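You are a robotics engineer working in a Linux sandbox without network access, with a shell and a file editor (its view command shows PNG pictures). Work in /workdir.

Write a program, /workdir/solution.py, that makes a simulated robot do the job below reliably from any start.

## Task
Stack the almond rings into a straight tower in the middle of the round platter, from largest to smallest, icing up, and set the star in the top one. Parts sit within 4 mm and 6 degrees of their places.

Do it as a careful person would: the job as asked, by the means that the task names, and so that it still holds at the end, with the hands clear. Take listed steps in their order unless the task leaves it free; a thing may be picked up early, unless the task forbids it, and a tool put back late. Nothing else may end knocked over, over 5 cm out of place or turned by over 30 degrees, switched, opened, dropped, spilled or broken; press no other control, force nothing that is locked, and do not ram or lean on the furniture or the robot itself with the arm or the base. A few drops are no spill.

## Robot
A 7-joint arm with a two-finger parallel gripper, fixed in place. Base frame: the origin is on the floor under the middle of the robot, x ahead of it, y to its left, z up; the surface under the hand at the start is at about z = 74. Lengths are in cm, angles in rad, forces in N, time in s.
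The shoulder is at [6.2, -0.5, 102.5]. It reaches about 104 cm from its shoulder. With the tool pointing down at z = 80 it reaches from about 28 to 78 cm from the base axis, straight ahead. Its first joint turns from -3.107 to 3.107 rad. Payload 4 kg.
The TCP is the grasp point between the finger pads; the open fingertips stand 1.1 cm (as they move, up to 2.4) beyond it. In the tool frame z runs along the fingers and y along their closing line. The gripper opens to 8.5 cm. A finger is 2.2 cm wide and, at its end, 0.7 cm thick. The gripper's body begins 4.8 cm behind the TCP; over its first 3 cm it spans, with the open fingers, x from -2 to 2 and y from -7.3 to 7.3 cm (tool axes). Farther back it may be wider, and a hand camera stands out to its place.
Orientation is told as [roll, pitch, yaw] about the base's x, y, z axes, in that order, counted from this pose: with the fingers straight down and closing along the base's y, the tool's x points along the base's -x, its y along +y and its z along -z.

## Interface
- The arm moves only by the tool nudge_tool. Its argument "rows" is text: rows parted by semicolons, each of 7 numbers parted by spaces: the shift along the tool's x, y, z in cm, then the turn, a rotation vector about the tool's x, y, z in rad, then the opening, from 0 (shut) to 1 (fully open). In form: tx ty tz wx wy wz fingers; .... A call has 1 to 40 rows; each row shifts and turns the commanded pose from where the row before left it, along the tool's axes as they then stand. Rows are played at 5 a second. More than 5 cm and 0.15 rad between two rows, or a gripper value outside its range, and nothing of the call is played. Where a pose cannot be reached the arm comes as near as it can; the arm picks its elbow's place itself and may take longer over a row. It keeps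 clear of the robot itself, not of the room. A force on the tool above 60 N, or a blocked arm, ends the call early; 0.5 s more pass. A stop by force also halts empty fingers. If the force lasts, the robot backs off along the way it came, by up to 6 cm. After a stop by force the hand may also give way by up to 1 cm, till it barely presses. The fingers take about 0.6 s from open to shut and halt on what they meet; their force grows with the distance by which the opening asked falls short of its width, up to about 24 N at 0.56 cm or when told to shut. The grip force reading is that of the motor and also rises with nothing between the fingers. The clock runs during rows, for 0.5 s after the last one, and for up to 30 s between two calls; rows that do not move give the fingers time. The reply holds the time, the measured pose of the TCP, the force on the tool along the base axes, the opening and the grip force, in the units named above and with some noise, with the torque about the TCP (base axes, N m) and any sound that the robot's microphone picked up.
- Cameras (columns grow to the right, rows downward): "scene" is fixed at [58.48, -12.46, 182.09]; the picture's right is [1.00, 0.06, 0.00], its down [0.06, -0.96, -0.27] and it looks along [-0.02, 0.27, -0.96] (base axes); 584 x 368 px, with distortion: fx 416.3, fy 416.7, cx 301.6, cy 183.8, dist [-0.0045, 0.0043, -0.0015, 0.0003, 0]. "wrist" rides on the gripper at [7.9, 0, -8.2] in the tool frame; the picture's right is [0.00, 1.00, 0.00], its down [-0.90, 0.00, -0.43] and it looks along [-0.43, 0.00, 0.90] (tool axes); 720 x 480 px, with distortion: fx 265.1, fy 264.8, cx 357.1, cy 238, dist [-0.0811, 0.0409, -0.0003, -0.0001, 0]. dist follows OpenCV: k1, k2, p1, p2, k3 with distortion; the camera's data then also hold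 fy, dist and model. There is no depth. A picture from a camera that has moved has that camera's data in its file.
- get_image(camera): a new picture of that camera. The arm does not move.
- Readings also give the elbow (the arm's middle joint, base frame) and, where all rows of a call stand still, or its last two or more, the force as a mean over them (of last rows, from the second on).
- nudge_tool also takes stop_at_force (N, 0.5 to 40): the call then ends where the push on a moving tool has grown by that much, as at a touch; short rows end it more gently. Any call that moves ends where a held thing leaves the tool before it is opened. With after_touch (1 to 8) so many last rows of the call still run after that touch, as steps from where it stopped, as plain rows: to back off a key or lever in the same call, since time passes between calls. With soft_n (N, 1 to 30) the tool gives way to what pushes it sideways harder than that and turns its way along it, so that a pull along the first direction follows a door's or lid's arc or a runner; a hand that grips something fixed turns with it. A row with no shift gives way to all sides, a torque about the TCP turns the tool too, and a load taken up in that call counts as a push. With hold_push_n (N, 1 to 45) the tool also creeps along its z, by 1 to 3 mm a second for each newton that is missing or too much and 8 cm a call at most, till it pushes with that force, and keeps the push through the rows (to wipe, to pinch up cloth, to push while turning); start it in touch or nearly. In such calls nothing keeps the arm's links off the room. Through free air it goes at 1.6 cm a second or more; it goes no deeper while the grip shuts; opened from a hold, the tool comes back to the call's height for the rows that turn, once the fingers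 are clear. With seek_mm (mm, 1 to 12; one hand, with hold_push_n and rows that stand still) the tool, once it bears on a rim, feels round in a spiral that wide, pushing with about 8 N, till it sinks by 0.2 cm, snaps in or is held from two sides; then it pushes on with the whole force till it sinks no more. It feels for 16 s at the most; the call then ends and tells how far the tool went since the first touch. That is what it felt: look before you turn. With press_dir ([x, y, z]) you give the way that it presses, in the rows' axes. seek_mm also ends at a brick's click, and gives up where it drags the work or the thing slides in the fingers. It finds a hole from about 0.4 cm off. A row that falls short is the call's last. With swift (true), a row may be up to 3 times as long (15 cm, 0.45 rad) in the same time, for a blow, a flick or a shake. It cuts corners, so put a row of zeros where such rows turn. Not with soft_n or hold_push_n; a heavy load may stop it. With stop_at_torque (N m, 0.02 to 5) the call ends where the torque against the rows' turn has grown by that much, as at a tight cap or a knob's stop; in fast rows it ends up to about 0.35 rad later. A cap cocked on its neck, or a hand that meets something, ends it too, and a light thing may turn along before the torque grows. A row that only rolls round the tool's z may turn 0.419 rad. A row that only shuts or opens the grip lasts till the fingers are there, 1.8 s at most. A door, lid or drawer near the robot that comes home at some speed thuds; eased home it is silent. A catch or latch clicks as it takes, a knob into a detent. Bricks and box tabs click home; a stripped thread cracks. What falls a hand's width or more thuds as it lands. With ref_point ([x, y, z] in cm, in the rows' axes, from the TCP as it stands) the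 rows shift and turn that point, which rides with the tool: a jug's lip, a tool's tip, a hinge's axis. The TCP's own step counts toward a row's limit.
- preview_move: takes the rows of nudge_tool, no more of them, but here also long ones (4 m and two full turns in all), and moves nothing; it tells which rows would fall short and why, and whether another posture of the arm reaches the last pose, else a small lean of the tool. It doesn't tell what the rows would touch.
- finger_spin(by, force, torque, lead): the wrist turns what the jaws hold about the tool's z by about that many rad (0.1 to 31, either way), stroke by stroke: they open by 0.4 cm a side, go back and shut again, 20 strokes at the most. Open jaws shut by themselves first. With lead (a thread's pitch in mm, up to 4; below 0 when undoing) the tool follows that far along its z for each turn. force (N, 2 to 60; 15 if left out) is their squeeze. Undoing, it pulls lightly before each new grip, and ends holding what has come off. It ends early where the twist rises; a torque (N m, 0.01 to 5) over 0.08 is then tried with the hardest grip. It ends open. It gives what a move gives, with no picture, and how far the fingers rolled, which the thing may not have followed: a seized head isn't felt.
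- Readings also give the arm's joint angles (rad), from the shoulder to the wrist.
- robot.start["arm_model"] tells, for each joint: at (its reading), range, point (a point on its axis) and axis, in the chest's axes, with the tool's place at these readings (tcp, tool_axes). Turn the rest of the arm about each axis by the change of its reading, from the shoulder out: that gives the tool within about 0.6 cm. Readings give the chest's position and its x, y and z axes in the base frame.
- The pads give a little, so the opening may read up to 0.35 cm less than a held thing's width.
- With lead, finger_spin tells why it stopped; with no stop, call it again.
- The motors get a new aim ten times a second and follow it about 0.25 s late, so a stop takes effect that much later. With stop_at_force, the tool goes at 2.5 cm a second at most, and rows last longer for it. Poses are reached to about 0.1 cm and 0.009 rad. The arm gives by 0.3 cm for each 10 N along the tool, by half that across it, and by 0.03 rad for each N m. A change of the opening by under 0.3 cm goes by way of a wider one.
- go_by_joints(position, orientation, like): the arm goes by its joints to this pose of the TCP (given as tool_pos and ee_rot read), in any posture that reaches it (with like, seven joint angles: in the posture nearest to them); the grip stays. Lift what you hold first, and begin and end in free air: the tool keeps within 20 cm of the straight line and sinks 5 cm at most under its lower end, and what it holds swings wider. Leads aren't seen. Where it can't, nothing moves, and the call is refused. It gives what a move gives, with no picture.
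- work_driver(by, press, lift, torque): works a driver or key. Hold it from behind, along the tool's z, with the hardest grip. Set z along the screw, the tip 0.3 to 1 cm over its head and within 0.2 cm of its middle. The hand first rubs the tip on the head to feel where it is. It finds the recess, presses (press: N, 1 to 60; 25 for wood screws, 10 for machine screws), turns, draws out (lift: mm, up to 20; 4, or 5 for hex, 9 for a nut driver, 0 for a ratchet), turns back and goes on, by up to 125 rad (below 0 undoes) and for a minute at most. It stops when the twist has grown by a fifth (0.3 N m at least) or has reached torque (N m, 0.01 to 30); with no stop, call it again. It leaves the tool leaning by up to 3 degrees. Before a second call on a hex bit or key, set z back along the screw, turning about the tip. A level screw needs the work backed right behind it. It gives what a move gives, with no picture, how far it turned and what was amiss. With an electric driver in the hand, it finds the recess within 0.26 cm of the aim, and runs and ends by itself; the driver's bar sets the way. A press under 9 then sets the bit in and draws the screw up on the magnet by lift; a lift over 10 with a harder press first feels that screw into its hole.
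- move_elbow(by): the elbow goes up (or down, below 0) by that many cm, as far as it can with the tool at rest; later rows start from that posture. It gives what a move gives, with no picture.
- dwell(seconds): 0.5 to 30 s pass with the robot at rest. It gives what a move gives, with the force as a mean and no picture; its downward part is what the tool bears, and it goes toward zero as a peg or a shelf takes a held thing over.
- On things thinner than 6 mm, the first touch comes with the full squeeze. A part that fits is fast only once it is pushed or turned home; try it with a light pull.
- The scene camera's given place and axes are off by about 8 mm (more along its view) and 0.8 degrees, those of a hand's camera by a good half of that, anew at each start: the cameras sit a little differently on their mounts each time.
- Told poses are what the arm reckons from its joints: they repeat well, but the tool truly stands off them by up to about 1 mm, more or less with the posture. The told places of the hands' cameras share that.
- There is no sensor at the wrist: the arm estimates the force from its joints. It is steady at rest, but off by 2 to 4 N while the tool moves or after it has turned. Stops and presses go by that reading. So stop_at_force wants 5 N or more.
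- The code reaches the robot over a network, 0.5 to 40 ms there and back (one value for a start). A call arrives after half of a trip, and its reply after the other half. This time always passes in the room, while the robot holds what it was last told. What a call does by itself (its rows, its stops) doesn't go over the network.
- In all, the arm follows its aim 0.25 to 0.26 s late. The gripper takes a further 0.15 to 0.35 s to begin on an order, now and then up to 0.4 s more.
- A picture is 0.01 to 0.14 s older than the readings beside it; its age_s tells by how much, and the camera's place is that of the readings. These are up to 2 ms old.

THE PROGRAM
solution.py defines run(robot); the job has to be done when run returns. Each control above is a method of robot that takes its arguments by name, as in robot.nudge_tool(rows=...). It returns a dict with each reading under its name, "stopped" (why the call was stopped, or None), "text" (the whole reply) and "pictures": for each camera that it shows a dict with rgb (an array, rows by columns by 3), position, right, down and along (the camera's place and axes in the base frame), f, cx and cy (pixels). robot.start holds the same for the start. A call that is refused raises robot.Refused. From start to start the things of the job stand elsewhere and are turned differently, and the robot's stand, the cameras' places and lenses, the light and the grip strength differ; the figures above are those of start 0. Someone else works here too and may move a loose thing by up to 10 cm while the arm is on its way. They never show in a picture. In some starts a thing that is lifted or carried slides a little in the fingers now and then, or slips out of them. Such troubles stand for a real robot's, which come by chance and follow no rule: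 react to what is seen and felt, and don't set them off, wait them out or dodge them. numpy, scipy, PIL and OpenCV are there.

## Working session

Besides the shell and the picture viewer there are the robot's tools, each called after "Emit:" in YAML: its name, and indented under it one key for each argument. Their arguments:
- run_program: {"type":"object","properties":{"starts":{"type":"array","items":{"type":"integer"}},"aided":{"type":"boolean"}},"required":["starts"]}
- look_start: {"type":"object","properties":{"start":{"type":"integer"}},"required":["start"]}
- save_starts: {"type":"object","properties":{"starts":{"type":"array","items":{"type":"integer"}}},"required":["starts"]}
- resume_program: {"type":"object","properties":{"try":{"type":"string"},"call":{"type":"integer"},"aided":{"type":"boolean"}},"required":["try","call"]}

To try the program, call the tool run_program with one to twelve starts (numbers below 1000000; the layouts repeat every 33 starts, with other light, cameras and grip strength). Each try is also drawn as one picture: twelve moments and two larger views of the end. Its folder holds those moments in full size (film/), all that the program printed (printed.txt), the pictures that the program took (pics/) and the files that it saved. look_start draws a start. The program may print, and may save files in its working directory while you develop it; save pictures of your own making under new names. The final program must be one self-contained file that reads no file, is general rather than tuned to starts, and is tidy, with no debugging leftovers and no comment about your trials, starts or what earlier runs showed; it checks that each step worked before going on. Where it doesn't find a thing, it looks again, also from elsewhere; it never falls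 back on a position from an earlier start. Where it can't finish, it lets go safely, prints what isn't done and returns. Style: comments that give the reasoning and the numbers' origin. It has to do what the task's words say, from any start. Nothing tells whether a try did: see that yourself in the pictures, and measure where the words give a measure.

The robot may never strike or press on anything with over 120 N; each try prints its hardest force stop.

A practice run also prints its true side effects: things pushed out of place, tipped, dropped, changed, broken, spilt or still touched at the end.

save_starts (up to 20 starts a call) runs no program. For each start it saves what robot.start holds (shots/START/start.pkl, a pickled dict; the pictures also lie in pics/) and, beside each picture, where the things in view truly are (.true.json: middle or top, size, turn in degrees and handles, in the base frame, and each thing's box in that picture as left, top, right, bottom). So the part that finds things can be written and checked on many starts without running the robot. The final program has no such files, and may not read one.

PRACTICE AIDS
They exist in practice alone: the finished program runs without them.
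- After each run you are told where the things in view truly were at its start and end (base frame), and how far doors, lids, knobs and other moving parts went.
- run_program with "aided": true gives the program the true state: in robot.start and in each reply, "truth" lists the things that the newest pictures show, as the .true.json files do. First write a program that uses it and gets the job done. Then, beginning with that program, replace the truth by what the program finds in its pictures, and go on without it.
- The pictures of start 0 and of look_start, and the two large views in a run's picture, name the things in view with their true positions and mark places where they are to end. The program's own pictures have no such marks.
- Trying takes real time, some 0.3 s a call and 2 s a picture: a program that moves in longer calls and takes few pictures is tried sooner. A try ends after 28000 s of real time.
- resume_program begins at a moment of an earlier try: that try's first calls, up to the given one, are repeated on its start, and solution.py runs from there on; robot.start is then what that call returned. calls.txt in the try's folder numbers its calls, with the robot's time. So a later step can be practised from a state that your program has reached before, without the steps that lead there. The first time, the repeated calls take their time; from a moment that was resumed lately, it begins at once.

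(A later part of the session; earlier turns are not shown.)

Emit:
run_program:
  starts: [32,1,27,8]
  aided: true

```text
start 32: the program ran to its end; ended at 208 s after 216 calls; force stops 0; side effects: none; picture: runs/006_start32/film.png
truly, at the start (base frame, cm): cake platter middle [62.5, 28.2, 75.6], turned -47.0 degrees; almond ring middle [29.5, 45.9, 75.6], turned -47.0 degrees; almond ring middle [67.1, 5.0, 75.6], turned -10.0 degrees; almond ring middle [90.2, 4.5, 75.6], turned 27.0 degrees; almond ring middle [52.5, 44.8, 75.6], turned 64.0 degrees; almond ring middle [78.0, -7.4, 75.6], turned 101.0 degrees; almond ring middle [41.0, 56.9, 75.6], turned 145.0 degrees; almond ring middle [80.0, 18.0, 75.6], turned -95.0 degrees; almond ring middle [39.5, 35.1, 75.6], turned -79.0 degrees; almond ring middle [46.8, 21.6, 75.6], turned -111.0 degrees; almond ring middle [29.5, 45.9, 75.6], turned -74.0 degrees; almond ring middle [67.1, 5.0, 75.6], turned -37.0 degrees; almond ring middle [90.2, 4.5, 75.6], turned 0.0 degrees; almond ring middle [52.5, 44.8, 75.6], turned 37.0 degrees; star topper middle [52.4, 12.4, 77.6], turned -120.0 degrees; grey work board middle [59.3, 25.1, 74.5], turned -47.0 degrees
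truly, at the end (base frame, cm): cake platter middle [62.5, 28.2, 75.6], turned -47.0 degrees; almond ring middle [62.6, 28.2, 76.8], turned -71.0 degrees; almond ring middle [62.5, 28.2, 78.0], turned 6.0 degrees; almond ring middle [62.5, 28.2, 79.2], turned 50.0 degrees; almond ring middle [62.5, 28.2, 80.4], turned 50.0 degrees; almond ring middle [62.5, 28.1, 81.6], turned 129.0 degrees; almond ring middle [62.5, 28.3, 82.8], turned 118.0 degrees; almond ring middle [62.6, 28.3, 84.0], turned -85.0 degrees; almond ring middle [62.7, 28.2, 85.2], turned -93.0 degrees; almond ring middle [62.6, 28.2, 86.4], turned -109.0 degrees; almond ring middle [62.6, 28.2, 87.6], turned -110.0 degrees; almond ring middle [62.6, 28.2, 88.8], turned -15.0 degrees; almond ring middle [62.7, 28.1, 90.0], turned 20.0 degrees; almond ring middle [62.6, 28.3, 91.2], turned 19.0 degrees; star topper middle [62.7, 28.3, 93.2], turned -63.0 degrees; grey work board middle [59.3, 25.1, 74.5], turned -47.0 degrees
nd [-0.09 -0.06  1.46]
  carry 9 t 189.6 z 95.34 err [ 0.07  0.08 -0.32]  [-2.0, 0.2, -1.4] 4.96 [ 0.29  0.92 -0.51  0.8   0.4   1.5  -0.18]
over 5.0 [62.5, 28.2, 93.8] 0 20.0
in hand [-0.19 -0.02  1.54]
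  set 6 t 191.3 z 92.68 err [ 0.08  0.03 -0.11]  [-0.5, 0.3, 2.5] 4.96 [ 0.28  0.93 -0.5   0.85  0.4   1.43 -0.2 ]
set 5.0 [62.6, 28.3, 91.2] 0 19.0
  grip 1 t 192.6 z 92.45 err [ 0.06  0.04 -0.34]  [-0.2, 0.0, -0.9] 6.46 [ 0.28  0.94 -0.5   0.86  0.41  1.43 -0.2 ]
   3 t 193.8 z 99.5 err [ 0.07  0.09 -0.29]  [0.8, 0.0, -1.4] 6.46 [ 0.32  0.91 -0.49  0.67  0.39  1.62 -0.15]
after 5.0 [62.6, 28.3, 91.2] 0 19.0
error [ 0.1  0.1 -0. ]
===== 3.8 h 0.79 lean -0.0 0 span 48.8
  to 8 t 196.7 z 85.64 err [ 0.13  0.   -0.27]  [1.8, 1.0, -1.3] 3.49 [-0.15  0.72 -0.66  1.65  0.52  0.96  0.35]
pre 3.8 [52.4, 12.4, 77.6] 0 -120.0
   2 t 197.6 z 81.1 err [ 0.11  0.03 -0.31]  [0.1, -0.4, -0.6] 3.46 [-0.12  0.79 -0.61  1.69  0.57  0.86  0.31]
  down 3 t 198.8 z 79.66 err [ 0.08  0.   -0.25]  [0.3, 1.7, 0.6] 3.49 [-0.11  0.81 -0.6   1.7   0.59  0.82  0.29]
  grip 1 t 200.3 z 79.66 err [ 0.08  0.   -0.25]  [0.0, 1.6, 0.1] 0.99 [-0.11  0.81 -0.59  1.7   0.59  0.82  0.3 ]
shut 3.8 [52.4, 12.4, 77.7] 0 -119.0
  lift 2 t 201.4 z 83.68 err [ 0.12  0.06 -0.23]  [-0.2, 2.4, 0.2] 0.99 [-0.13  0.74 -0.63  1.67  0.54  0.91  0.34]
lift 3.8 [52.4, 12.4, 81.7] 0 -119.0
in hand [-0.11 -0.08  1.98]
  carry 12 t 204.3 z 97.94 err [ 0.17  0.08 -0.29]  [1.1, 1.0, 0.1] 0.99 [ 0.23  0.97 -0.83  0.71  0.65  1.64  1.31]
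over 3.8 [62.6, 28.4, 95.9] 0 -63.0
in hand [ 0.03 -0.07  2.04]
  set 6 t 206.0 z 95.22 err [ 0.14  0.1  -0.12]  [-1.3, 1.0, 3.0] 0.99 [ 0.2   0.99 -0.85  0.79  0.68  1.57  1.27]
set 3.8 [62.7, 28.3, 93.2] 0 -63.0
  grip 1 t 207.2 z 95.0 err [ 0.16  0.1  -0.34]  [-1.2, 0.2, 0.9] 3.52 [ 0.2   0.99 -0.85  0.79  0.68  1.56  1.27]
   3 t 208.3 z 102.05 err [ 0.04  0.1  -0.29]  [0.6, 1.0, -0.4] 3.52 [ 0.26  0.96 -0.84  0.58  0.66  1.75  1.34]
after 3.8 [62.7, 28.3, 93.2] 0 -63.0
error [ 0.2   0.1  -0.05]
[(18.0, [62.5, 28.2, 75.6], 0), (14.6, [62.6, 28.2, 76.8], 0), (13.8, [62.5, 28.2, 78.0], 0), (13.0, [62.5, 28.2, 79.2], 0), (12.2, [62.5, 28.2, 80.4], 0), (11.4, [62.5, 28.1, 81.6], 0), (10.6, [62.5, 28.3, 82.8], 0), (9.8, [62.6, 28.3, 84.0], 0), (9.0, [62.7, 28.2, 85.2], 0), (8.2, [62.6, 28.2, 86.4], 0), (7.4, [62.6, 28.2, 87.6], 0), (6.6, [62.6, 28.2, 88.8], 0), (5.8, [62.7, 28.1, 90.0], 0), (5.0, [62.6, 28.3, 91.2], 0), (3.8, [62.7, 28.3, 93.2], 0), (88.0, [59.3, 25.1, 74.5], 0)]

start 1: the program ran to its end; ended at 209 s after 216 calls; force stops 0; side effects: none; picture: runs/006_start1/film.png
truly, at the start (base frame, cm): cake platter middle [43.7, 41.4, 75.6], turned -45.0 degrees; almond ring middle [10.1, 58.0, 75.6], turned -45.0 degrees; almond ring middle [49.0, 18.4, 75.6], turned -8.0 degrees; almond ring middle [72.2, 18.7, 75.6], turned 29.0 degrees; almond ring middle [33.1, 57.6, 75.6], turned 66.0 degrees; almond ring middle [65.6, -0.9, 75.4], turned -8.0 degrees; almond ring middle [22.5, 69.7, 75.6], turned 140.0 degrees; almond ring middle [60.3, 31.2, 75.6], turned 177.0 degrees; almond ring middle [19.3, 47.2, 75.6], turned 141.0 degrees; almond ring middle [28.2, 34.3, 75.6], turned -109.0 degrees; almond ring middle [10.1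, 58.0, 75.6], turned -72.0 degrees; almond ring middle [49.0, 18.4, 75.6], turned -35.0 degrees; almond ring middle [72.2, 18.7, 75.6], turned 2.0 degrees; almond ring middle [33.1, 57.6, 75.6], turned 39.0 degrees; star topper middle [35.2, 25.0, 77.6], turned 174.0 degrees; grey work board middle [40.5, 38.2, 74.5], turned -45.0 degrees
truly, at the end (base frame, cm): cake platter middle [43.7, 41.4, 75.6], turned -45.0 degrees; almond ring middle [43.6, 41.3, 76.8], turned -81.0 degrees; almond ring middle [43.6, 41.4, 78.0], turned 7.0 degrees; almond ring middle [43.7, 41.4, 79.2], turned 58.0 degrees; almond ring middle [43.7, 41.3, 80.4], turned 55.0 degrees; almond ring middle [43.6, 41.3, 81.6], turned 32.0 degrees; almond ring middle [43.5, 41.4, 82.8], turned 115.0 degrees; almond ring middle [43.7, 41.3, 84.0], turned -169.0 degrees; almond ring middle [43.7, 41.4, 85.2], turned 119.0 degrees; almond ring middle [43.6, 41.5, 86.4], turned -113.0 degrees; almond ring middle [43.6, 41.5, 87.6], turned -111.0 degrees; almond ring middle [43.7, 41.4, 88.8], turned -4.0 degrees; almond ring middle [43.7, 41.4, 90.0], turned 34.0 degrees; almond ring middle [43.7, 41.4, 91.2], turned 23.0 degrees; star topper middle [43.7, 41.4, 93.2], turned 138.0 degrees; grey work board middle [40.5, 38.2, 74.5], turned -45.0 degrees
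1 0.01 1.52]
  carry 9 t 190.8 z 95.65 err [-0.07 -0.02 -0.07]  [0.6, 0.3, -0.5] 4.95 [ 0.89  0.66  0.11  1.21 -0.08  1.28  0.06]
over 5.0 [43.7, 41.4, 94.1] 0 23.0
in hand [0.07 0.05 1.55]
  set 6 t 192.6 z 92.74 err [-0.09  0.07 -0.06]  [-1.1, -1.0, -0.8] 4.95 [ 0.91  0.68  0.14  1.26 -0.1   1.2   0.07]
set 5.0 [43.5, 41.5, 91.2] 0 23.0
  grip 1 t 193.8 z 92.73 err [-0.08  0.07 -0.07]  [-0.8, -0.7, -0.9] 6.47 [ 0.91  0.68  0.14  1.26 -0.1   1.2   0.07]
   3 t 195.0 z 99.67 err [-0.07 -0.01 -0.13]  [-1.3, -0.3, -0.5] 6.44 [ 0.9   0.63  0.14  1.12 -0.08  1.39  0.06]
after 5.0 [43.6, 41.5, 91.2] 0 23.0
error [-0.1  0.1 -0. ]
===== 3.8 h -0.81 lean -0.0 0 span 39.3
  to 10 t 197.7 z 85.84 err [-0.05  0.01 -0.07]  [-0.5, -0.2, -0.5] 3.46 [ 0.95  0.45  0.32  2.   -0.21  0.73 -0.6 ]
pre 3.8 [35.2, 25.0, 77.6] 0 174.0
   2 t 198.7 z 81.35 err [-0.02  0.08 -0.06]  [0.5, -0.3, 1.5] 3.46 [ 0.91  0.54  0.28  2.04 -0.26  0.6  -0.56]
  down 3 t 199.9 z 79.86 err [-0.02  0.01 -0.05]  [-0.5, 0.6, -2.0] 3.46 [ 0.9   0.57  0.26  2.05 -0.27  0.55 -0.54]
  grip 1 t 201.2 z 79.84 err [-0.04  0.01 -0.07]  [0.3, 0.6, -1.8] 0.99 [ 0.9   0.57  0.26  2.05 -0.27  0.55 -0.54]
shut 3.8 [35.2, 25.0, 77.7] 0 174.0
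  lift 2 t 202.2 z 83.89 err [-0.02 -0.01 -0.02]  [0.1, 1.9, -1.1] 0.99 [ 0.93  0.48  0.3   2.02 -0.23  0.67 -0.58]
lift 3.8 [35.2, 25.0, 81.7] 0 174.0
in hand [ 0.02 -0.01  2.19]
  carry 9 t 204.6 z 98.38 err [-0.1   0.11 -0.06]  [0.5, 1.4, -1.9] 0.99 [ 1.07  0.67  0.48  1.15 -0.29  1.39 -1.37]
over 3.8 [43.6, 41.5, 96.2] 0 138.0
in hand [ 0.02 -0.02  2.18]
  set 6 t 206.4 z 95.4 err [-0.05  0.05 -0.08]  [-0.6, -1.9, 0.0] 0.99 [ 1.07  0.69  0.47  1.21 -0.3   1.31 -1.36]
set 3.8 [43.7, 41.4, 93.2] 0 138.0
  grip 1 t 207.7 z 95.43 err [-0.05  0.05 -0.05]  [-0.7, -1.6, 0.2] 3.53 [ 1.07  0.69  0.47  1.21 -0.3   1.31 -1.36]
   3 t 208.8 z 102.46 err [-0.04  0.   -0.02]  [-1.1, -0.3, -1.3] 3.53 [ 1.06  0.65  0.47  1.05 -0.28  1.5  -1.39]
after 3.8 [43.7, 41.4, 93.2] 0 138.0
error [ 0.    0.   -0.05]
[(18.0, [43.7, 41.4, 75.6], 0), (14.6, [43.6, 41.3, 76.8], 0), (13.8, [43.6, 41.4, 78.0], 0), (13.0, [43.7, 41.4, 79.2], 0), (12.2, [43.7, 41.3, 80.4], 0), (11.4, [43.6, 41.3, 81.6], 0), (10.6, [43.5, 41.4, 82.8], 0), (9.8, [43.7, 41.3, 84.0], 0), (9.0, [43.7, 41.4, 85.2], 0), (8.2, [43.6, 41.5, 86.4], 0), (7.4, [43.6, 41.5, 87.6], 0), (6.6, [43.7, 41.4, 88.8], 0), (5.8, [43.7, 41.4, 90.0], 0), (5.0, [43.7, 41.4, 91.2], 0), (3.8, [43.7, 41.4, 93.2], 0), (88.0, [40.5, 38.2, 74.5], 0)]

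start 27: the program ran to its end; ended at 209 s after 220 calls; force stops 0; side effects: none; picture: runs/006_start27/film.png
truly, at the start (base frame, cm): cake platter middle [50.1, -16.2, 75.6], turned -91.0 degrees; almond ring middle [38.5, 19.5, 75.6], turned -91.0 degrees; almond ring middle [37.4, -36.0, 75.6], turned -54.0 degrees; almond ring middle [53.7, -52.4, 75.6], turned -17.0 degrees; almond ring middle [54.3, 2.8, 75.6], turned 20.0 degrees; almond ring middle [36.8, -59.8, 75.6], turned 165.0 degrees; almond ring middle [55.5, 18.8, 75.6], turned 94.0 degrees; almond ring middle [54.4, -35.2, 75.6], turned 131.0 degrees; almond ring middle [37.3, 3.0, 75.6], turned 168.0 degrees; almond ring middle [34.2, -10.0, 75.6], turned -155.0 degrees; almond ring middle [38.5, 19.5, 75.6], turned -118.0 degrees; almond ring middle [37.4, -36.0, 75.6], turned -81.0 degrees; almond ring middle [53.7, -52.4, 75.6], turned -44.0 degrees; almond ring middle [54.3, 2.8, 75.6], turned -7.0 degrees; star topper middle [27.4, 1.1, 76.6], turned 29.0 degrees; grey work board middle [45.6, -16.1, 74.5], turned -91.0 degrees
truly, at the end (base frame, cm): cake platter middle [50.1, -16.2, 75.6], turned -91.0 degrees; almond ring middle [50.2, -16.2, 76.8], turned -134.0 degrees; almond ring middle [50.2, -16.2, 78.0], turned -33.0 degrees; almond ring middle [50.2, -16.3, 79.2], turned 1.0 degrees; almond ring middle [50.1, -16.1, 80.4], turned 1.0 degrees; almond ring middle [50.1, -16.3, 81.6], turned -158.0 degrees; almond ring middle [50.0, -16.3, 82.8], turned 54.0 degrees; almond ring middle [50.2, -16.3, 84.0], turned 143.0 degrees; almond ring middle [50.1, -16.3, 85.2], turned 151.0 degrees; almond ring middle [50.1, -16.4, 86.4], turned -149.0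 degrees; almond ring middle [50.2, -16.3, 87.6], turned -168.0 degrees; almond ring middle [50.1, -16.3, 88.8], turned -52.0 degrees; almond ring middle [50.1, -16.4, 90.0], turned -16.0 degrees; almond ring middle [50.2, -16.3, 91.2], turned -31.0 degrees; star topper middle [50.2, -16.4, 93.2], turned 70.0 degrees; grey work board middle [45.6, -16.1, 74.5], turned -91.0 degrees
[ 0.13 -0.05 -0.14]  [1.1, 0.9, -1.0] 4.87 [-0.76  0.55 -0.64  1.54  0.35  1.17 -0.3 ]
over 5.0 [50.2, -16.2, 94.0] 0 -31.0
in hand [-0.11  0.02  1.52]
  set 6 t 192.2 z 92.67 err [ 0.13 -0.06 -0.1 ]  [0.9, 1.6, 3.7] 4.87 [-0.76  0.59 -0.64  1.58  0.38  1.1  -0.33]
set 5.0 [50.2, -16.3, 91.2] 0 -31.0
  grip 1 t 193.3 z 92.62 err [ 0.05 -0.13 -0.15]  [-0.5, -1.7, -0.2] 6.39 [-0.76  0.59 -0.64  1.59  0.38  1.1  -0.33]
   3 t 194.4 z 99.67 err [ 0.07 -0.08 -0.1 ]  [0.2, -0.9, -0.1] 6.39 [-0.77  0.51 -0.66  1.46  0.32  1.28 -0.27]
after 5.0 [50.2, -16.3, 91.2] 0 -31.0
error [ 0.1 -0.1 -0. ]
===== 3.8 h 0.45 lean -0.15 0 span 26.9
  to 11 t 197.4 z 84.65 err [ 0.04 -0.08 -0.23]  [0.7, 0.2, 0.7] 3.53 [-0.55  0.41 -0.86  2.36  0.52  0.73 -0.21]
pre 3.8 [27.4, 1.1, 76.6] 0 29.0
   2 t 198.3 z 80.16 err [ 0.05 -0.14 -0.22]  [0.1, -0.2, -0.2] 3.53 [-0.39  0.53 -0.68  2.42  0.71  0.57 -0.39]
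  down 3 t 199.4 z 78.68 err [ 0.08 -0.16 -0.2 ]  [-1.3, 0.2, 1.3] 3.53 [-0.33  0.56 -0.61  2.43  0.78  0.52 -0.46]
  grip 1 t 200.7 z 78.67 err [ 0.07 -0.16 -0.21]  [-1.0, 0.0, 1.1] 0.99 [-0.33  0.56 -0.61  2.43  0.78  0.52 -0.46]
shut 3.8 [27.5, 0.9, 76.7] 0 29.0
  lift 2 t 201.7 z 82.76 err [ 0.08 -0.18 -0.12]  [-0.9, 0.0, -0.2] 0.99 [-0.49  0.46 -0.79  2.39  0.6   0.66 -0.29]
lift 3.8 [27.5, 0.9, 80.7] 0 29.0
in hand [-0.04  0.02  2.09]
  carry 12 t 204.6 z 98.11 err [ 0.13 -0.14 -0.2 ]  [-0.9, -1.3, -0.1] 0.99 [-0.82  0.65 -1.    1.48  0.68  1.4   0.97]
over 3.8 [50.2, -16.4, 96.1] 0 70.0
in hand [-0.11  0.02  2.05]
  set 7 t 206.5 z 95.24 err [ 0.05 -0.23 -0.07]  [0.4, 0.4, 2.8] 0.99 [-0.82  0.67 -0.97  1.54  0.71  1.33  0.94]
set 3.8 [50.2, -16.4, 93.2] 0 70.0
  grip 1 t 207.7 z 95.13 err [ 0.1  -0.16 -0.18]  [0.4, 1.6, -0.1] 3.53 [-0.82  0.68 -0.97  1.54  0.71  1.33  0.93]
   3 t 208.8 z 102.22 err [ 0.02 -0.21 -0.09]  [2.2, 0.3, 0.4] 3.53 [-0.83  0.61 -1.02  1.4   0.65  1.5   1.02]
after 3.8 [50.2, -16.4, 93.2] 0 70.0
error [ 0.1  -0.2  -0.05]
[(18.0, [50.1, -16.2, 75.6], 0), (14.6, [50.2, -16.2, 76.8], 0), (13.8, [50.2, -16.2, 78.0], 0), (13.0, [50.2, -16.3, 79.2], 0), (12.2, [50.1, -16.1, 80.4], 0), (11.4, [50.1, -16.3, 81.6], 0), (10.6, [50.0, -16.3, 82.8], 0), (9.8, [50.2, -16.3, 84.0], 0), (9.0, [50.1, -16.3, 85.2], 0), (8.2, [50.1, -16.4, 86.4], 0), (7.4, [50.2, -16.3, 87.6], 0), (6.6, [50.1, -16.3, 88.8], 0), (5.8, [50.1, -16.4, 90.0], 0), (5.0, [50.2, -16.3, 91.2], 0), (3.8, [50.2, -16.4, 93.2], 0), (88.0, [45.6, -16.1, 74.5], 0), (42.0, [75.2, -14.5, 87.3], 0)]

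start 8: the program ran to its end; ended at 226 s after 250 calls; force stops 0; side effects: none; picture: runs/006_start8/film.png
truly, at the start (base frame, cm): cake platter middle [54.9, -7.2, 75.6], turned -90.0 degrees; almond ring middle [42.8, 28.3, 75.6], turned -90.0 degrees; almond ring middle [42.5, -27.2, 75.6], turned -53.0 degrees; almond ring middle [59.0, -43.3, 75.6], turned -16.0 degrees; almond ring middle [58.8, 11.9, 75.6], turned 21.0 degrees; almond ring middle [42.0, -43.7, 75.6], turned 58.0 degrees; almond ring middle [63.8, 26.5, 75.6], turned 90.0 degrees; almond ring middle [59.5, -26.1, 75.6], turned 132.0 degrees; almond ring middle [41.8, 11.8, 75.6], turned 169.0 degrees; almond ring middle [38.9, -1.2, 75.6], turned -154.0 degrees; almond ring middle [42.8, 28.3, 75.6], turned -117.0 degrees; almond ring middle [42.5, -27.2, 75.6], turned -80.0 degrees; almond ring middle [59.0, -43.3, 75.6], turned -43.0 degrees; almond ring middle [58.8, 11.9, 75.6], turned -6.0 degrees; star topper middle [32.4, -14.1, 76.6], turned -1.0 degrees; grey work board middle [50.4, -7.2, 74.5], turned -90.0 degrees
truly, at the end (base frame, cm): cake platter middle [54.9, -7.2, 75.6], turned -90.0 degrees; almond ring middle [54.9, -7.3, 76.8], turned -134.0 degrees; almond ring middle [54.9, -7.1, 78.0], turned -31.0 degrees; almond ring middle [55.0, -7.1, 79.2], turned 9.0 degrees; almond ring middle [55.0, -7.2, 80.4], turned 11.0 degrees; almond ring middle [54.9, -7.1, 81.6], turned 92.0 degrees; almond ring middle [55.0, -7.1, 82.8], turned 61.0 degrees; almond ring middle [54.9, -7.2, 84.0], turned 147.0 degrees; almond ring middle [55.0, -7.1, 85.2], turned 148.0 degrees; almond ring middle [55.0, -7.1, 86.4], turned -152.0 degrees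; almond ring middle [54.9, -7.1, 87.6], turned -163.0 degrees; almond ring middle [55.0, -7.3, 88.8], turned -53.0 degrees; almond ring middle [54.9, -7.3, 90.0], turned -12.0 degrees; almond ring middle [54.9, -7.3, 91.2], turned -26.0 degrees; star topper middle [55.0, -7.3, 93.2], turned 81.0 degrees; grey work board middle [50.4, -7.2, 74.5], turned -90.0 degrees
 carry 9 t 207.4 z 96.0 err [ 0.06 -0.07  0.05]  [0.2, 0.1, 0.9] 4.88 [-0.28  0.52 -0.19  1.46  0.1   1.17 -0.08]
over 5.0 [55.0, -7.3, 94.2] 0 -27.0
in hand [ 0.01 -0.06  1.8 ]
  set 6 t 209.1 z 93.03 err [ 0.02 -0.11 -0.02]  [0.2, 0.2, 1.3] 4.88 [-0.27  0.55 -0.19  1.51  0.11  1.09 -0.08]
set 5.0 [54.9, -7.3, 91.3] 0 -26.0
  grip 1 t 210.3 z 93.04 err [ 0.01 -0.11 -0.01]  [0.0, 0.1, 1.6] 6.4 [-0.27  0.55 -0.19  1.51  0.11  1.09 -0.08]
   3 t 211.4 z 100.19 err [-0.03 -0.09  0.14]  [-0.3, 0.0, -1.7] 6.4 [-0.27  0.48 -0.19  1.38  0.09  1.28 -0.07]
after 5.0 [54.9, -7.3, 91.2] 0 -26.0
error [ 0.  -0.1 -0. ]
===== 3.8 h 0.47 lean -0.0 0 span 30.8
  to 9 t 213.8 z 84.93 err [ 0.02 -0.02  0.02]  [0.3, -0.1, 0.6] 3.52 [-0.58  0.32 -0.1   2.26  0.06  0.56  0.42]
pre 3.8 [32.4, -14.1, 76.6] 0 -1.0
   2 t 214.7 z 80.41 err [ 0.   -0.06  0.  ]  [-1.5, 0.3, 1.3] 3.52 [-0.56  0.45 -0.08  2.31  0.09  0.39  0.39]
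  down 3 t 215.8 z 78.94 err [ 0.   -0.06  0.03]  [2.4, 0.2, 0.6] 3.52 [-0.55  0.49 -0.07  2.32  0.09  0.33  0.38]
  grip 1 t 216.9 z 78.94 err [ 0.   -0.06  0.03]  [1.7, -1.0, 0.6] 1.0 [-0.55  0.49 -0.07  2.32  0.09  0.33  0.38]
shut 3.8 [32.4, -14.1, 76.7] 1 -1.0
  lift 2 t 217.8 z 82.92 err [-0.01 -0.01  0.01]  [2.5, -0.7, -3.1] 1.0 [-0.6   0.38 -0.13  2.28  0.1   0.48  0.38]
lift 3.8 [32.4, -14.1, 80.6] 0 -1.0
in hand [ 0.01 -0.01  2.32]
  carry 15 t 221.5 z 98.61 err [ 0.05 -0.06  0.04]  [1.4, -0.9, -1.1] 1.0 [-0.42  0.53 -0.45  1.4   0.23  1.27  1.38]
over 3.8 [54.9, -7.2, 96.2] 1 82.0
in hand [ 0.06 -0.06  2.41]
  set 6 t 223.3 z 95.72 err [ 0.05 -0.08  0.01]  [-0.2, 1.3, 0.4] 1.0 [-0.42  0.56 -0.44  1.45  0.24  1.19  1.37]
set 3.8 [55.0, -7.3, 93.4] 1 82.0
  grip 1 t 224.4 z 95.73 err [ 0.05 -0.08  0.02]  [0.7, 1.2, 0.8] 3.52 [-0.42  0.56 -0.44  1.45  0.24  1.19  1.37]
   3 t 225.5 z 102.81 err [-0.03 -0.07  0.1 ]  [-0.8, 0.4, -1.1] 3.52 [-0.42  0.5  -0.45  1.3   0.21  1.38  1.4 ]
after 3.8 [55.0, -7.3, 93.2] 0 81.0
error [ 0.1  -0.1  -0.05]
[(18.0, [54.9, -7.2, 75.6], 0), (14.6, [54.9, -7.3, 76.8], 0), (13.8, [54.9, -7.1, 78.0], 0), (13.0, [55.0, -7.1, 79.2], 0), (12.2, [55.0, -7.2, 80.4], 0), (11.4, [54.9, -7.1, 81.6], 0), (10.6, [55.0, -7.1, 82.8], 0), (9.8, [54.9, -7.2, 84.0], 0), (9.0, [55.0, -7.1, 85.2], 0), (8.2, [55.0, -7.1, 86.4], 0), (7.4, [54.9, -7.1, 87.6], 0), (6.6, [55.0, -7.3, 88.8], 0), (5.8, [54.9, -7.3, 90.0], 0), (5.0, [54.9, -7.3, 91.2], 0), (3.8, [55.0, -7.3, 93.2], 0), (88.0, [50.4, -7.2, 74.5], 0), (42.0, [78.3, -1.8, 87.3], 0)]
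```

```bash
cd /workdir; for s in 32 1 27 8; do echo "## $s"; grep -n -E "MOVED|MISSED|LOST|stopped" runs/006_start$s/printed.txt | cut -c1-160; grep -E "^(lift|over|shut)" runs/006_start$s/printed.txt | awk '$6>1' ; done; grep -n -B14 -A22 -E "MISSED|LOST" runs/006_start8/printed.txt | grep -v -E "  (grip|down| [0-9])" | cut -c1-110 | head -70; ls -la runs/006_start8/ | head -12
```

```text
## 32
over 13.8 [62.5, 28.2, 80.0] 5 6.0
## 1
shut 11.4 [65.5, -0.9, 75.5] 7 -11.0
lift 11.4 [65.4, -0.9, 79.6] 7 -11.0
over 11.4 [43.8, 41.3, 84.6] 7 33.0
## 27
102:MOVED
106:MOVED
over 13.0 [50.2, -16.2, 81.5] 3 1.0
## 8
13:MISSED
99:MISSED
185:MISSED
234:  carry 9 t 170.4 z 92.71 err [-0.04  0.2  -0.27] stopped in row 9: the held thing left the tool; the commanded pose is now the measured one [-0.3, -1.2, 0.
236:LOST
over 11.4 [55.0, -7.2, 83.8] 2 92.0
4-===== 14.6 h 0.14 lean -0.0 1 span 47.3
5-  to 16 t 13.2 z 81.55 err [-0.07  0.07 -0.06]  [-2.7, -0.7, 2.9] 3.0 [ 0.28  0.7  -0.36  1.73  0.33  0.77 -
6-pre 14.6 [42.8, 28.3, 75.6] 0 -90.0
10-shut 14.6 [43.1, 28.6, 75.6] 0 -94.0
11-  lift 2 t 17.3 z 81.55 err [-0.03  0.02 -0.06]  [0.7, -0.4, 1.1] 0.0 [ 0.27  0.7  -0.38  1.74  0.34  0.77 
12-lift 14.6 [43.1, 28.3, 75.6] 0 -93.0
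13:MISSED
14-===== 14.6 h 0.14 lean -0.0 1 span 47.5
15-  to 3 t 18.5 z 81.61 err [-0.05  0.04  0.  ]  [0.3, -1.3, 0.5] 3.0 [ 0.27  0.7  -0.37  1.73  0.34  0.78 -0
16-pre 14.6 [43.1, 28.3, 75.6] 0 -93.0
20-shut 14.6 [43.4, 28.6, 75.6] 0 -96.0
21-  lift 2 t 22.3 z 81.55 err [-0.04 -0.04 -0.06]  [2.4, 1.1, -2.9] 1.2 [ 0.27  0.7  -0.37  1.73  0.34  0.78 
22-lift 14.6 [43.5, 28.5, 79.6] 0 -97.0
23-in hand [ 0.53 -6.47  1.96]
25-over 14.6 [54.9, -7.2, 79.8] 0 -134.0
26-in hand [ 0.51 -6.52  1.9 ]
28-set 14.6 [54.9, -7.3, 76.8] 0 -134.0
31-after 14.6 [54.9, -7.3, 76.8] 0 -134.0
32-error [ 0.  -0.1  0. ]
33-===== 13.8 h -0.13 lean -0.0 -1 span 46.3
34-  to 6 t 31.1 z 81.63 err [ 0.04 -0.08  0.02]  [0.8, 1.2, -2.4] 3.0 [-0.56  0.65 -0.08  1.78  0.07  0.72 -0
35-pre 13.8 [42.5, -27.2, 75.6] 0 -53.0
--
85-set 12.2 [54.9, -7.2, 80.4] 0 11.0
88-after 12.2 [55.0, -7.2, 80.4] 0 11.0
89-error [0.1 0.  0. ]
90-===== 11.4 h -0.09 lean -0.0 -1 span 57.2
92-pre 11.4 [42.0, -43.7, 75.6] 0 58.0
96-shut 11.4 [42.1, -43.6, 75.6] 0 58.0
98-lift 11.4 [42.1, -43.6, 75.6] 0 57.0
99:MISSED
100-===== 11.4 h -0.09 lean -0.0 -1 span 57.1
102-pre 11.4 [42.1, -43.6, 75.6] 0 57.0
106-shut 11.4 [42.2, -43.5, 75.6] 0 56.0
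108-lift 11.4 [42.2, -43.4, 79.7] 0 56.0
109-in hand [-0.13  4.84  1.94]
110-  carry 11 t 84.2 z 86.4 err [ 0.02  0.07 -0.14]  [-1.2, -0.8, -1.4] 1.2 [-0.15  0.65 -0.16  1.57  0.13  0
111-over 11.4 [55.0, -7.2, 83.8] 2 92.0
112-in hand [-0.04  4.88  2.62]
114-set 11.4 [54.9, -7.1, 81.7] 1 92.0
117-after 11.4 [54.9, -7.1, 81.6] 0 92.0
119-===== 10.6 h 0.07 lean -0.0 1 span 64.0
121-pre 10.6 [63.8, 26.5, 75.6] 0 90.0
--
171-set 9.0 [55.0, -7.1, 85.2] 0 148.0
174-after 9.0 [55.0, -7.1, 85.2] 0 148.0
175-error [ 0.1  0.1 -0. ]
176-===== 8.2 h 0.1 lean -0.0 1 span 33.7
178-pre 8.2 [38.9, -1.2, 75.6] 0 -154.0
182-shut 8.2 [38.9, -1.2, 75.6] 0 -154.0
184-lift 8.2 [38.6, -2.0, 75.6] 0 -153.0
185:MISSED
186-===== 8.2 h 0.1 lean -0.0 1 span 33.4
188-pre 8.2 [38.6, -2.0, 75.6] 0 -153.0
192-shut 8.2 [38.7, -2.0, 75.6] 0 -153.0
194-lift 8.2 [38.7, -2.0, 79.6] 0 -153.0
195-in hand [ 0.01 -3.31  1.92]
196-  carry 8 t 140.4 z 91.12 err [ 0.09  0.1  -0.2 ]  [0.0, 0.8, -0.9] 1.6 [-0.36  0.59 -0.23  1.52  0.15  1.
197-over 8.2 [54.9, -7.1, 89.3] 0 -152.0
198-in hand [-0.06 -3.32  1.81]
199-  set 7 t 142.4 z 88.25 err [ 0.09  0.11 -0.02]  [0.2, 0.1, 3.6] 1.6 [-0.35  0.62 -0.22  1.56  0.16  0.98 
200-set 8.2 [55.0, -7.1, 86.4] 0 -152.0
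203-after 8.2 [55.0, -7.1, 86.4] 0 -152.0
204-error [ 0.1  0.1 -0. ]
205-===== 7.4 h -0.0 lean -0.0 0 span 46.7
206-  to 14 t 148.6 z 80.42 err [-0.11  0.12 -0.27]  [0.6, 1.1, -0.2] 8.52 [ 0.41  0.71 -0.38  1.76  0.37  0.7
207-pre 7.4 [42.8, 28.3, 75.6] 0 -117.0
--
222-after 7.4 [54.9, -7.1, 87.6] 0 -163.0
224-===== 6.6 h -0.0 lean -0.0 0 span 45.8
total 103056
drwxr-xr-x 4 agent agent      4096 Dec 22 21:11 .
drwxr-xr-x 9 agent agent      4096 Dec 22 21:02 ..
-rw-r--r-- 1 agent agent      5427 Jan  1  1970 calls.txt
drwxr-xr-x 2 agent agent      4096 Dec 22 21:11 film
-rw-r--r-- 1 agent agent   1475874 Jan  1  1970 film.png
-rw-r--r-- 1 agent agent 103977937 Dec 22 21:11 log.pkl
drwxr-xr-x 2 agent agent     12288 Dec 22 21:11 pics
-rw-r--r-- 1 agent agent     23123 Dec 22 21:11 printed.txt
-rw-r--r-- 1 agent agent      5561 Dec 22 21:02 solution.py
```

```bash
cd /workdir; sed -n '5,12p;91,98p;177,184p;225,252p' runs/006_start8/printed.txt | cut -c1-150 | sed 's/\[[^]]*\]$//' ; sed -n 98,112p runs/006_start27/printed.txt | cut -c1-90;  for s in 32 1 27 8; do echo "## $s"; grep -E "^in hand" runs/006_start$s/printed.txt | sed 's/in hand//' | paste - - | awk '{gsub(/[][]/,""); d=sqrt(($1-$4)^2+($2-$5)^2+($3-$6)^2); if (d>0.25) print NR,$0,d}'; grep -E "  grip" runs/006_start$s/printed.txt | sed 's/.*\] \([0-9.]*\) \[.*/\1/' | tr '\n' ' '; echo; done; ls -la --time-style=full-iso runs/006_start*/log.pkl | cut -c25-; df -h /workdir | tail -1
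```

```text
  to 16 t 13.2 z 81.55 err [-0.07  0.07 -0.06]  [-2.7, -0.7, 2.9] 3.0 
pre 14.6 [42.8, 28.3, 75.6] 0 -90.0
   1 t 13.9 z 79.07 err [-0.06 -0.01 -0.04]  [-1.6, 0.1, 0.4] 3.0 
  down 3 t 15.0 z 77.58 err [ 0.01  0.   -0.03]  [1.0, -1.7, 2.3] 3.0 
  grip 1 t 16.3 z 77.58 err [ 0.01  0.   -0.03]  [0.2, -0.2, 2.5] 1.32 
shut 14.6 [43.1, 28.6, 75.6] 0 -94.0
  lift 2 t 17.3 z 81.55 err [-0.03  0.02 -0.06]  [0.7, -0.4, 1.1] 0.0 
lift 14.6 [43.1, 28.3, 75.6] 0 -93.0
  to 9 t 72.2 z 81.55 err [ 0.11  0.03 -0.06]  [0.5, 0.6, -0.5] 2.95 
pre 11.4 [42.0, -43.7, 75.6] 0 58.0
   1 t 72.9 z 79.05 err [ 0.1   0.   -0.06]  [0.3, 1.4, 0.8] 2.95 
  down 3 t 74.0 z 77.5 err [ 0.14 -0.02 -0.11]  [0.7, -0.5, 1.1] 2.95 
  grip 1 t 75.3 z 77.52 err [ 0.15 -0.03 -0.09]  [0.3, 0.1, 0.4] 1.36 
shut 11.4 [42.1, -43.6, 75.6] 0 58.0
  lift 2 t 76.3 z 81.56 err [ 0.12  0.02 -0.05]  [0.7, 0.7, -0.9] 0.0 
lift 11.4 [42.1, -43.6, 75.6] 0 57.0
  to 8 t 128.4 z 81.47 err [ 0.06  0.12 -0.14]  [0.1, 1.5, 2.2] 3.0 
pre 8.2 [38.9, -1.2, 75.6] 0 -154.0
   1 t 129.1 z 78.98 err [ 0.01  0.07 -0.13]  [1.2, 1.2, 0.9] 3.0 
  down 3 t 130.2 z 77.49 err [ 0.04  0.05 -0.12]  [-2.5, -0.6, 1.5] 3.0 
  grip 1 t 131.3 z 77.48 err [ 0.03  0.05 -0.13]  [-2.5, 1.2, 1.1] 1.6 
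shut 8.2 [38.9, -1.2, 75.6] 0 -154.0
  lift 2 t 132.2 z 81.5 err [ 0.06  0.08 -0.11]  [-1.0, 0.3, -0.4] 0.0 
lift 8.2 [38.6, -2.0, 75.6] 0 -153.0
  to 9 t 163.2 z 80.65 err [ 0.01  0.04 -0.28]  [1.6, 0.3, 0.3] 8.04 
pre 6.6 [42.5, -27.2, 75.6] 0 -80.0
   1 t 164.0 z 78.16 err [ 0.01  0.02 -0.27]  [1.9, 0.8, -1.2] 8.04 
  down 3 t 165.1 z 76.69 err [-0.01 -0.01 -0.24]  [-1.6, -1.4, 1.2] 8.04 
  grip 1 t 166.7 z 76.8 err [ 0.07  0.01 -0.13]  [-1.5, 0.0, 3.2] 6.4 
shut 6.6 [42.6, -27.2, 75.6] 0 -80.0
  lift 2 t 167.6 z 80.68 err [ 0.01  0.04 -0.25]  [0.5, -2.7, -0.4] 6.4 
lift 6.6 [42.5, -27.1, 79.5] 0 -80.0
in hand 
  carry 9 t 170.4 z 92.71 err [-0.04  0.2  -0.27] stopped in row 9: the held thing left the tool; the commanded pose is now the measured one [-0.3, -1
over 6.6 [54.8, -7.2, 88.8] 0 -52.0
LOST
===== 6.6 h -0.0 lean -0.0 0 span 52.7
  to 1 t 171.7 z 94.14 err [ 0.02 -0.09  0.01]  [-0.9, 0.6, 0.3] 8.0 
pre 6.6 [54.8, -7.2, 88.8] 0 -52.0
   1 t 172.4 z 91.62 err [ 0.02 -0.09 -0.01]  [-0.9, -1.5, -0.1] 8.0 
  down 3 t 173.5 z 90.08 err [ 0.   -0.07 -0.05]  [-0.3, -0.9, 1.6] 7.96 
  grip 1 t 175.1 z 90.18 err [-0.01 -0.06  0.05]  [0.0, 0.0, 0.8] 6.4 
shut 6.6 [54.8, -7.2, 88.8] 0 -52.0
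  lift 2 t 176.0 z 94.2 err [-0.01 -0.08  0.07]  [-0.5, 0.8, -3.1] 6.4 
lift 6.6 [54.8, -7.3, 92.8] 0 -52.0
in hand 
  carry 1 t 176.8 z 93.22 err [ 0.03 -0.07  0.02]  [-0.7, -0.4, 2.1] 6.4 
over 6.6 [54.9, -7.2, 91.9] 0 -52.0
in hand 
  set 7 t 178.7 z 90.23 err [ 0.06 -0.07  0.06]  [1.4, -0.2, -1.8] 6.4 
set 6.6 [55.0, -7.3, 88.9] 0 -52.0
  grip 1 t 180.0 z 90.23 err [ 0.07 -0.07  0.06]  [1.3, -0.4, -1.5] 8.0 
error [ 0.  -0.1 -0. ]
===== 10.6 h 0.09 lean -0.0 1 span 53.5
  to 9 t 80.8 z 81.48 err [ 0.03  0.   -0.13]  [-1.4, 0.1, 1.6] 3.04 [-0.09  0.88 -0.67  1
pre 10.6 [54.4, 19.1, 75.6] 0 94.0
MOVED
===== 10.6 h 0.09 lean -0.0 1 span 52.6
  to 5 t 82.4 z 81.46 err [ 0.08 -0.01 -0.15]  [-1.0, -1.4, 0.4] 3.04 [-0.09  0.87 -0.68  
pre 10.6 [49.2, 20.7, 75.6] 0 95.0
MOVED
===== 10.6 h 0.09 lean -0.0 1 span 48.5
  to 6 t 84.2 z 81.47 err [ 0.03 -0.08 -0.14]  [-2.3, 0.3, 0.9] 3.04 [-0.08  0.81 -0.7   1
pre 10.6 [49.2, 20.7, 75.6] 0 95.0
   1 t 85.1 z 78.96 err [ 0.02 -0.06 -0.15]  [-0.6, -1.6, 0.3] 3.04 [-0.05  0.84 -0.66  1.
  down 3 t 86.2 z 77.39 err [ 0.03 -0.1  -0.22]  [-0.1, 2.1, 1.6] 3.04 [-0.04  0.87 -0.64 
  grip 1 t 87.3 z 77.43 err [ 0.07 -0.02 -0.18]  [-0.7, 0.9, 1.1] 1.43 [-0.04  0.87 -0.64 
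## 32
2  -0.08  5.99  2.01	 -0.07  6.02  2.93 0.920543
1.15 2.56 1.15 2.59 1.44 2.59 1.34 2.69 1.47 2.59 1.57 2.62 1.57 2.56 1.57 2.56 1.57 2.62 7.2 8.51 6.43 8.06 5.79 7.23 4.96 6.46 0.99 3.52 
## 1
1.16 2.64 1.49 2.57 1.19 2.57 1.52 2.61 1.49 2.64 1.52 2.61 1.55 2.64 1.52 2.61 1.49 2.57 7.33 8.51 6.6 7.99 5.61 7.19 4.95 6.47 0.99 3.53 
## 27
3  -0.34  5.67  1.95	 -0.28  5.69  2.63 0.682935
1.49 2.57 1.43 2.57 1.27 2.6 1.21 2.6 1.24 2.64 1.43 2.64 1.36 2.57 1.4 2.6 1.49 2.6 7.41 8.53 6.6 8.0 5.77 7.16 4.87 6.39 0.99 3.53 
## 8
5  -0.13  4.84  1.94	 -0.04  4.88  2.62 0.687095
14   0.01 -0.06  1.8 	  0.01 -0.01  2.32 0.522398
15   0.06 -0.06  2.41	 2.41149
1.32 1.2 2.59 1.15 2.59 1.44 2.64 1.4 2.56 1.36 1.24 2.64 1.51 2.64 1.44 2.56 1.56 2.59 1.6 1.6 2.59 7.36 8.52 6.4 6.4 8.0 5.8 7.2 4.88 6.4 1.0 3.52 
  90460752 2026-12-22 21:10:14.187939692 +0000 runs/006_start1/log.pkl
  92539664 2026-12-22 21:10:39.875938539 +0000 runs/006_start27/log.pkl
  90460752 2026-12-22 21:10:44.487938332 +0000 runs/006_start32/log.pkl
 103977937 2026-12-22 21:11:00.595937608 +0000 runs/006_start8/log.pkl
/dev/vda        252G  2.1G   80G   3% /
```

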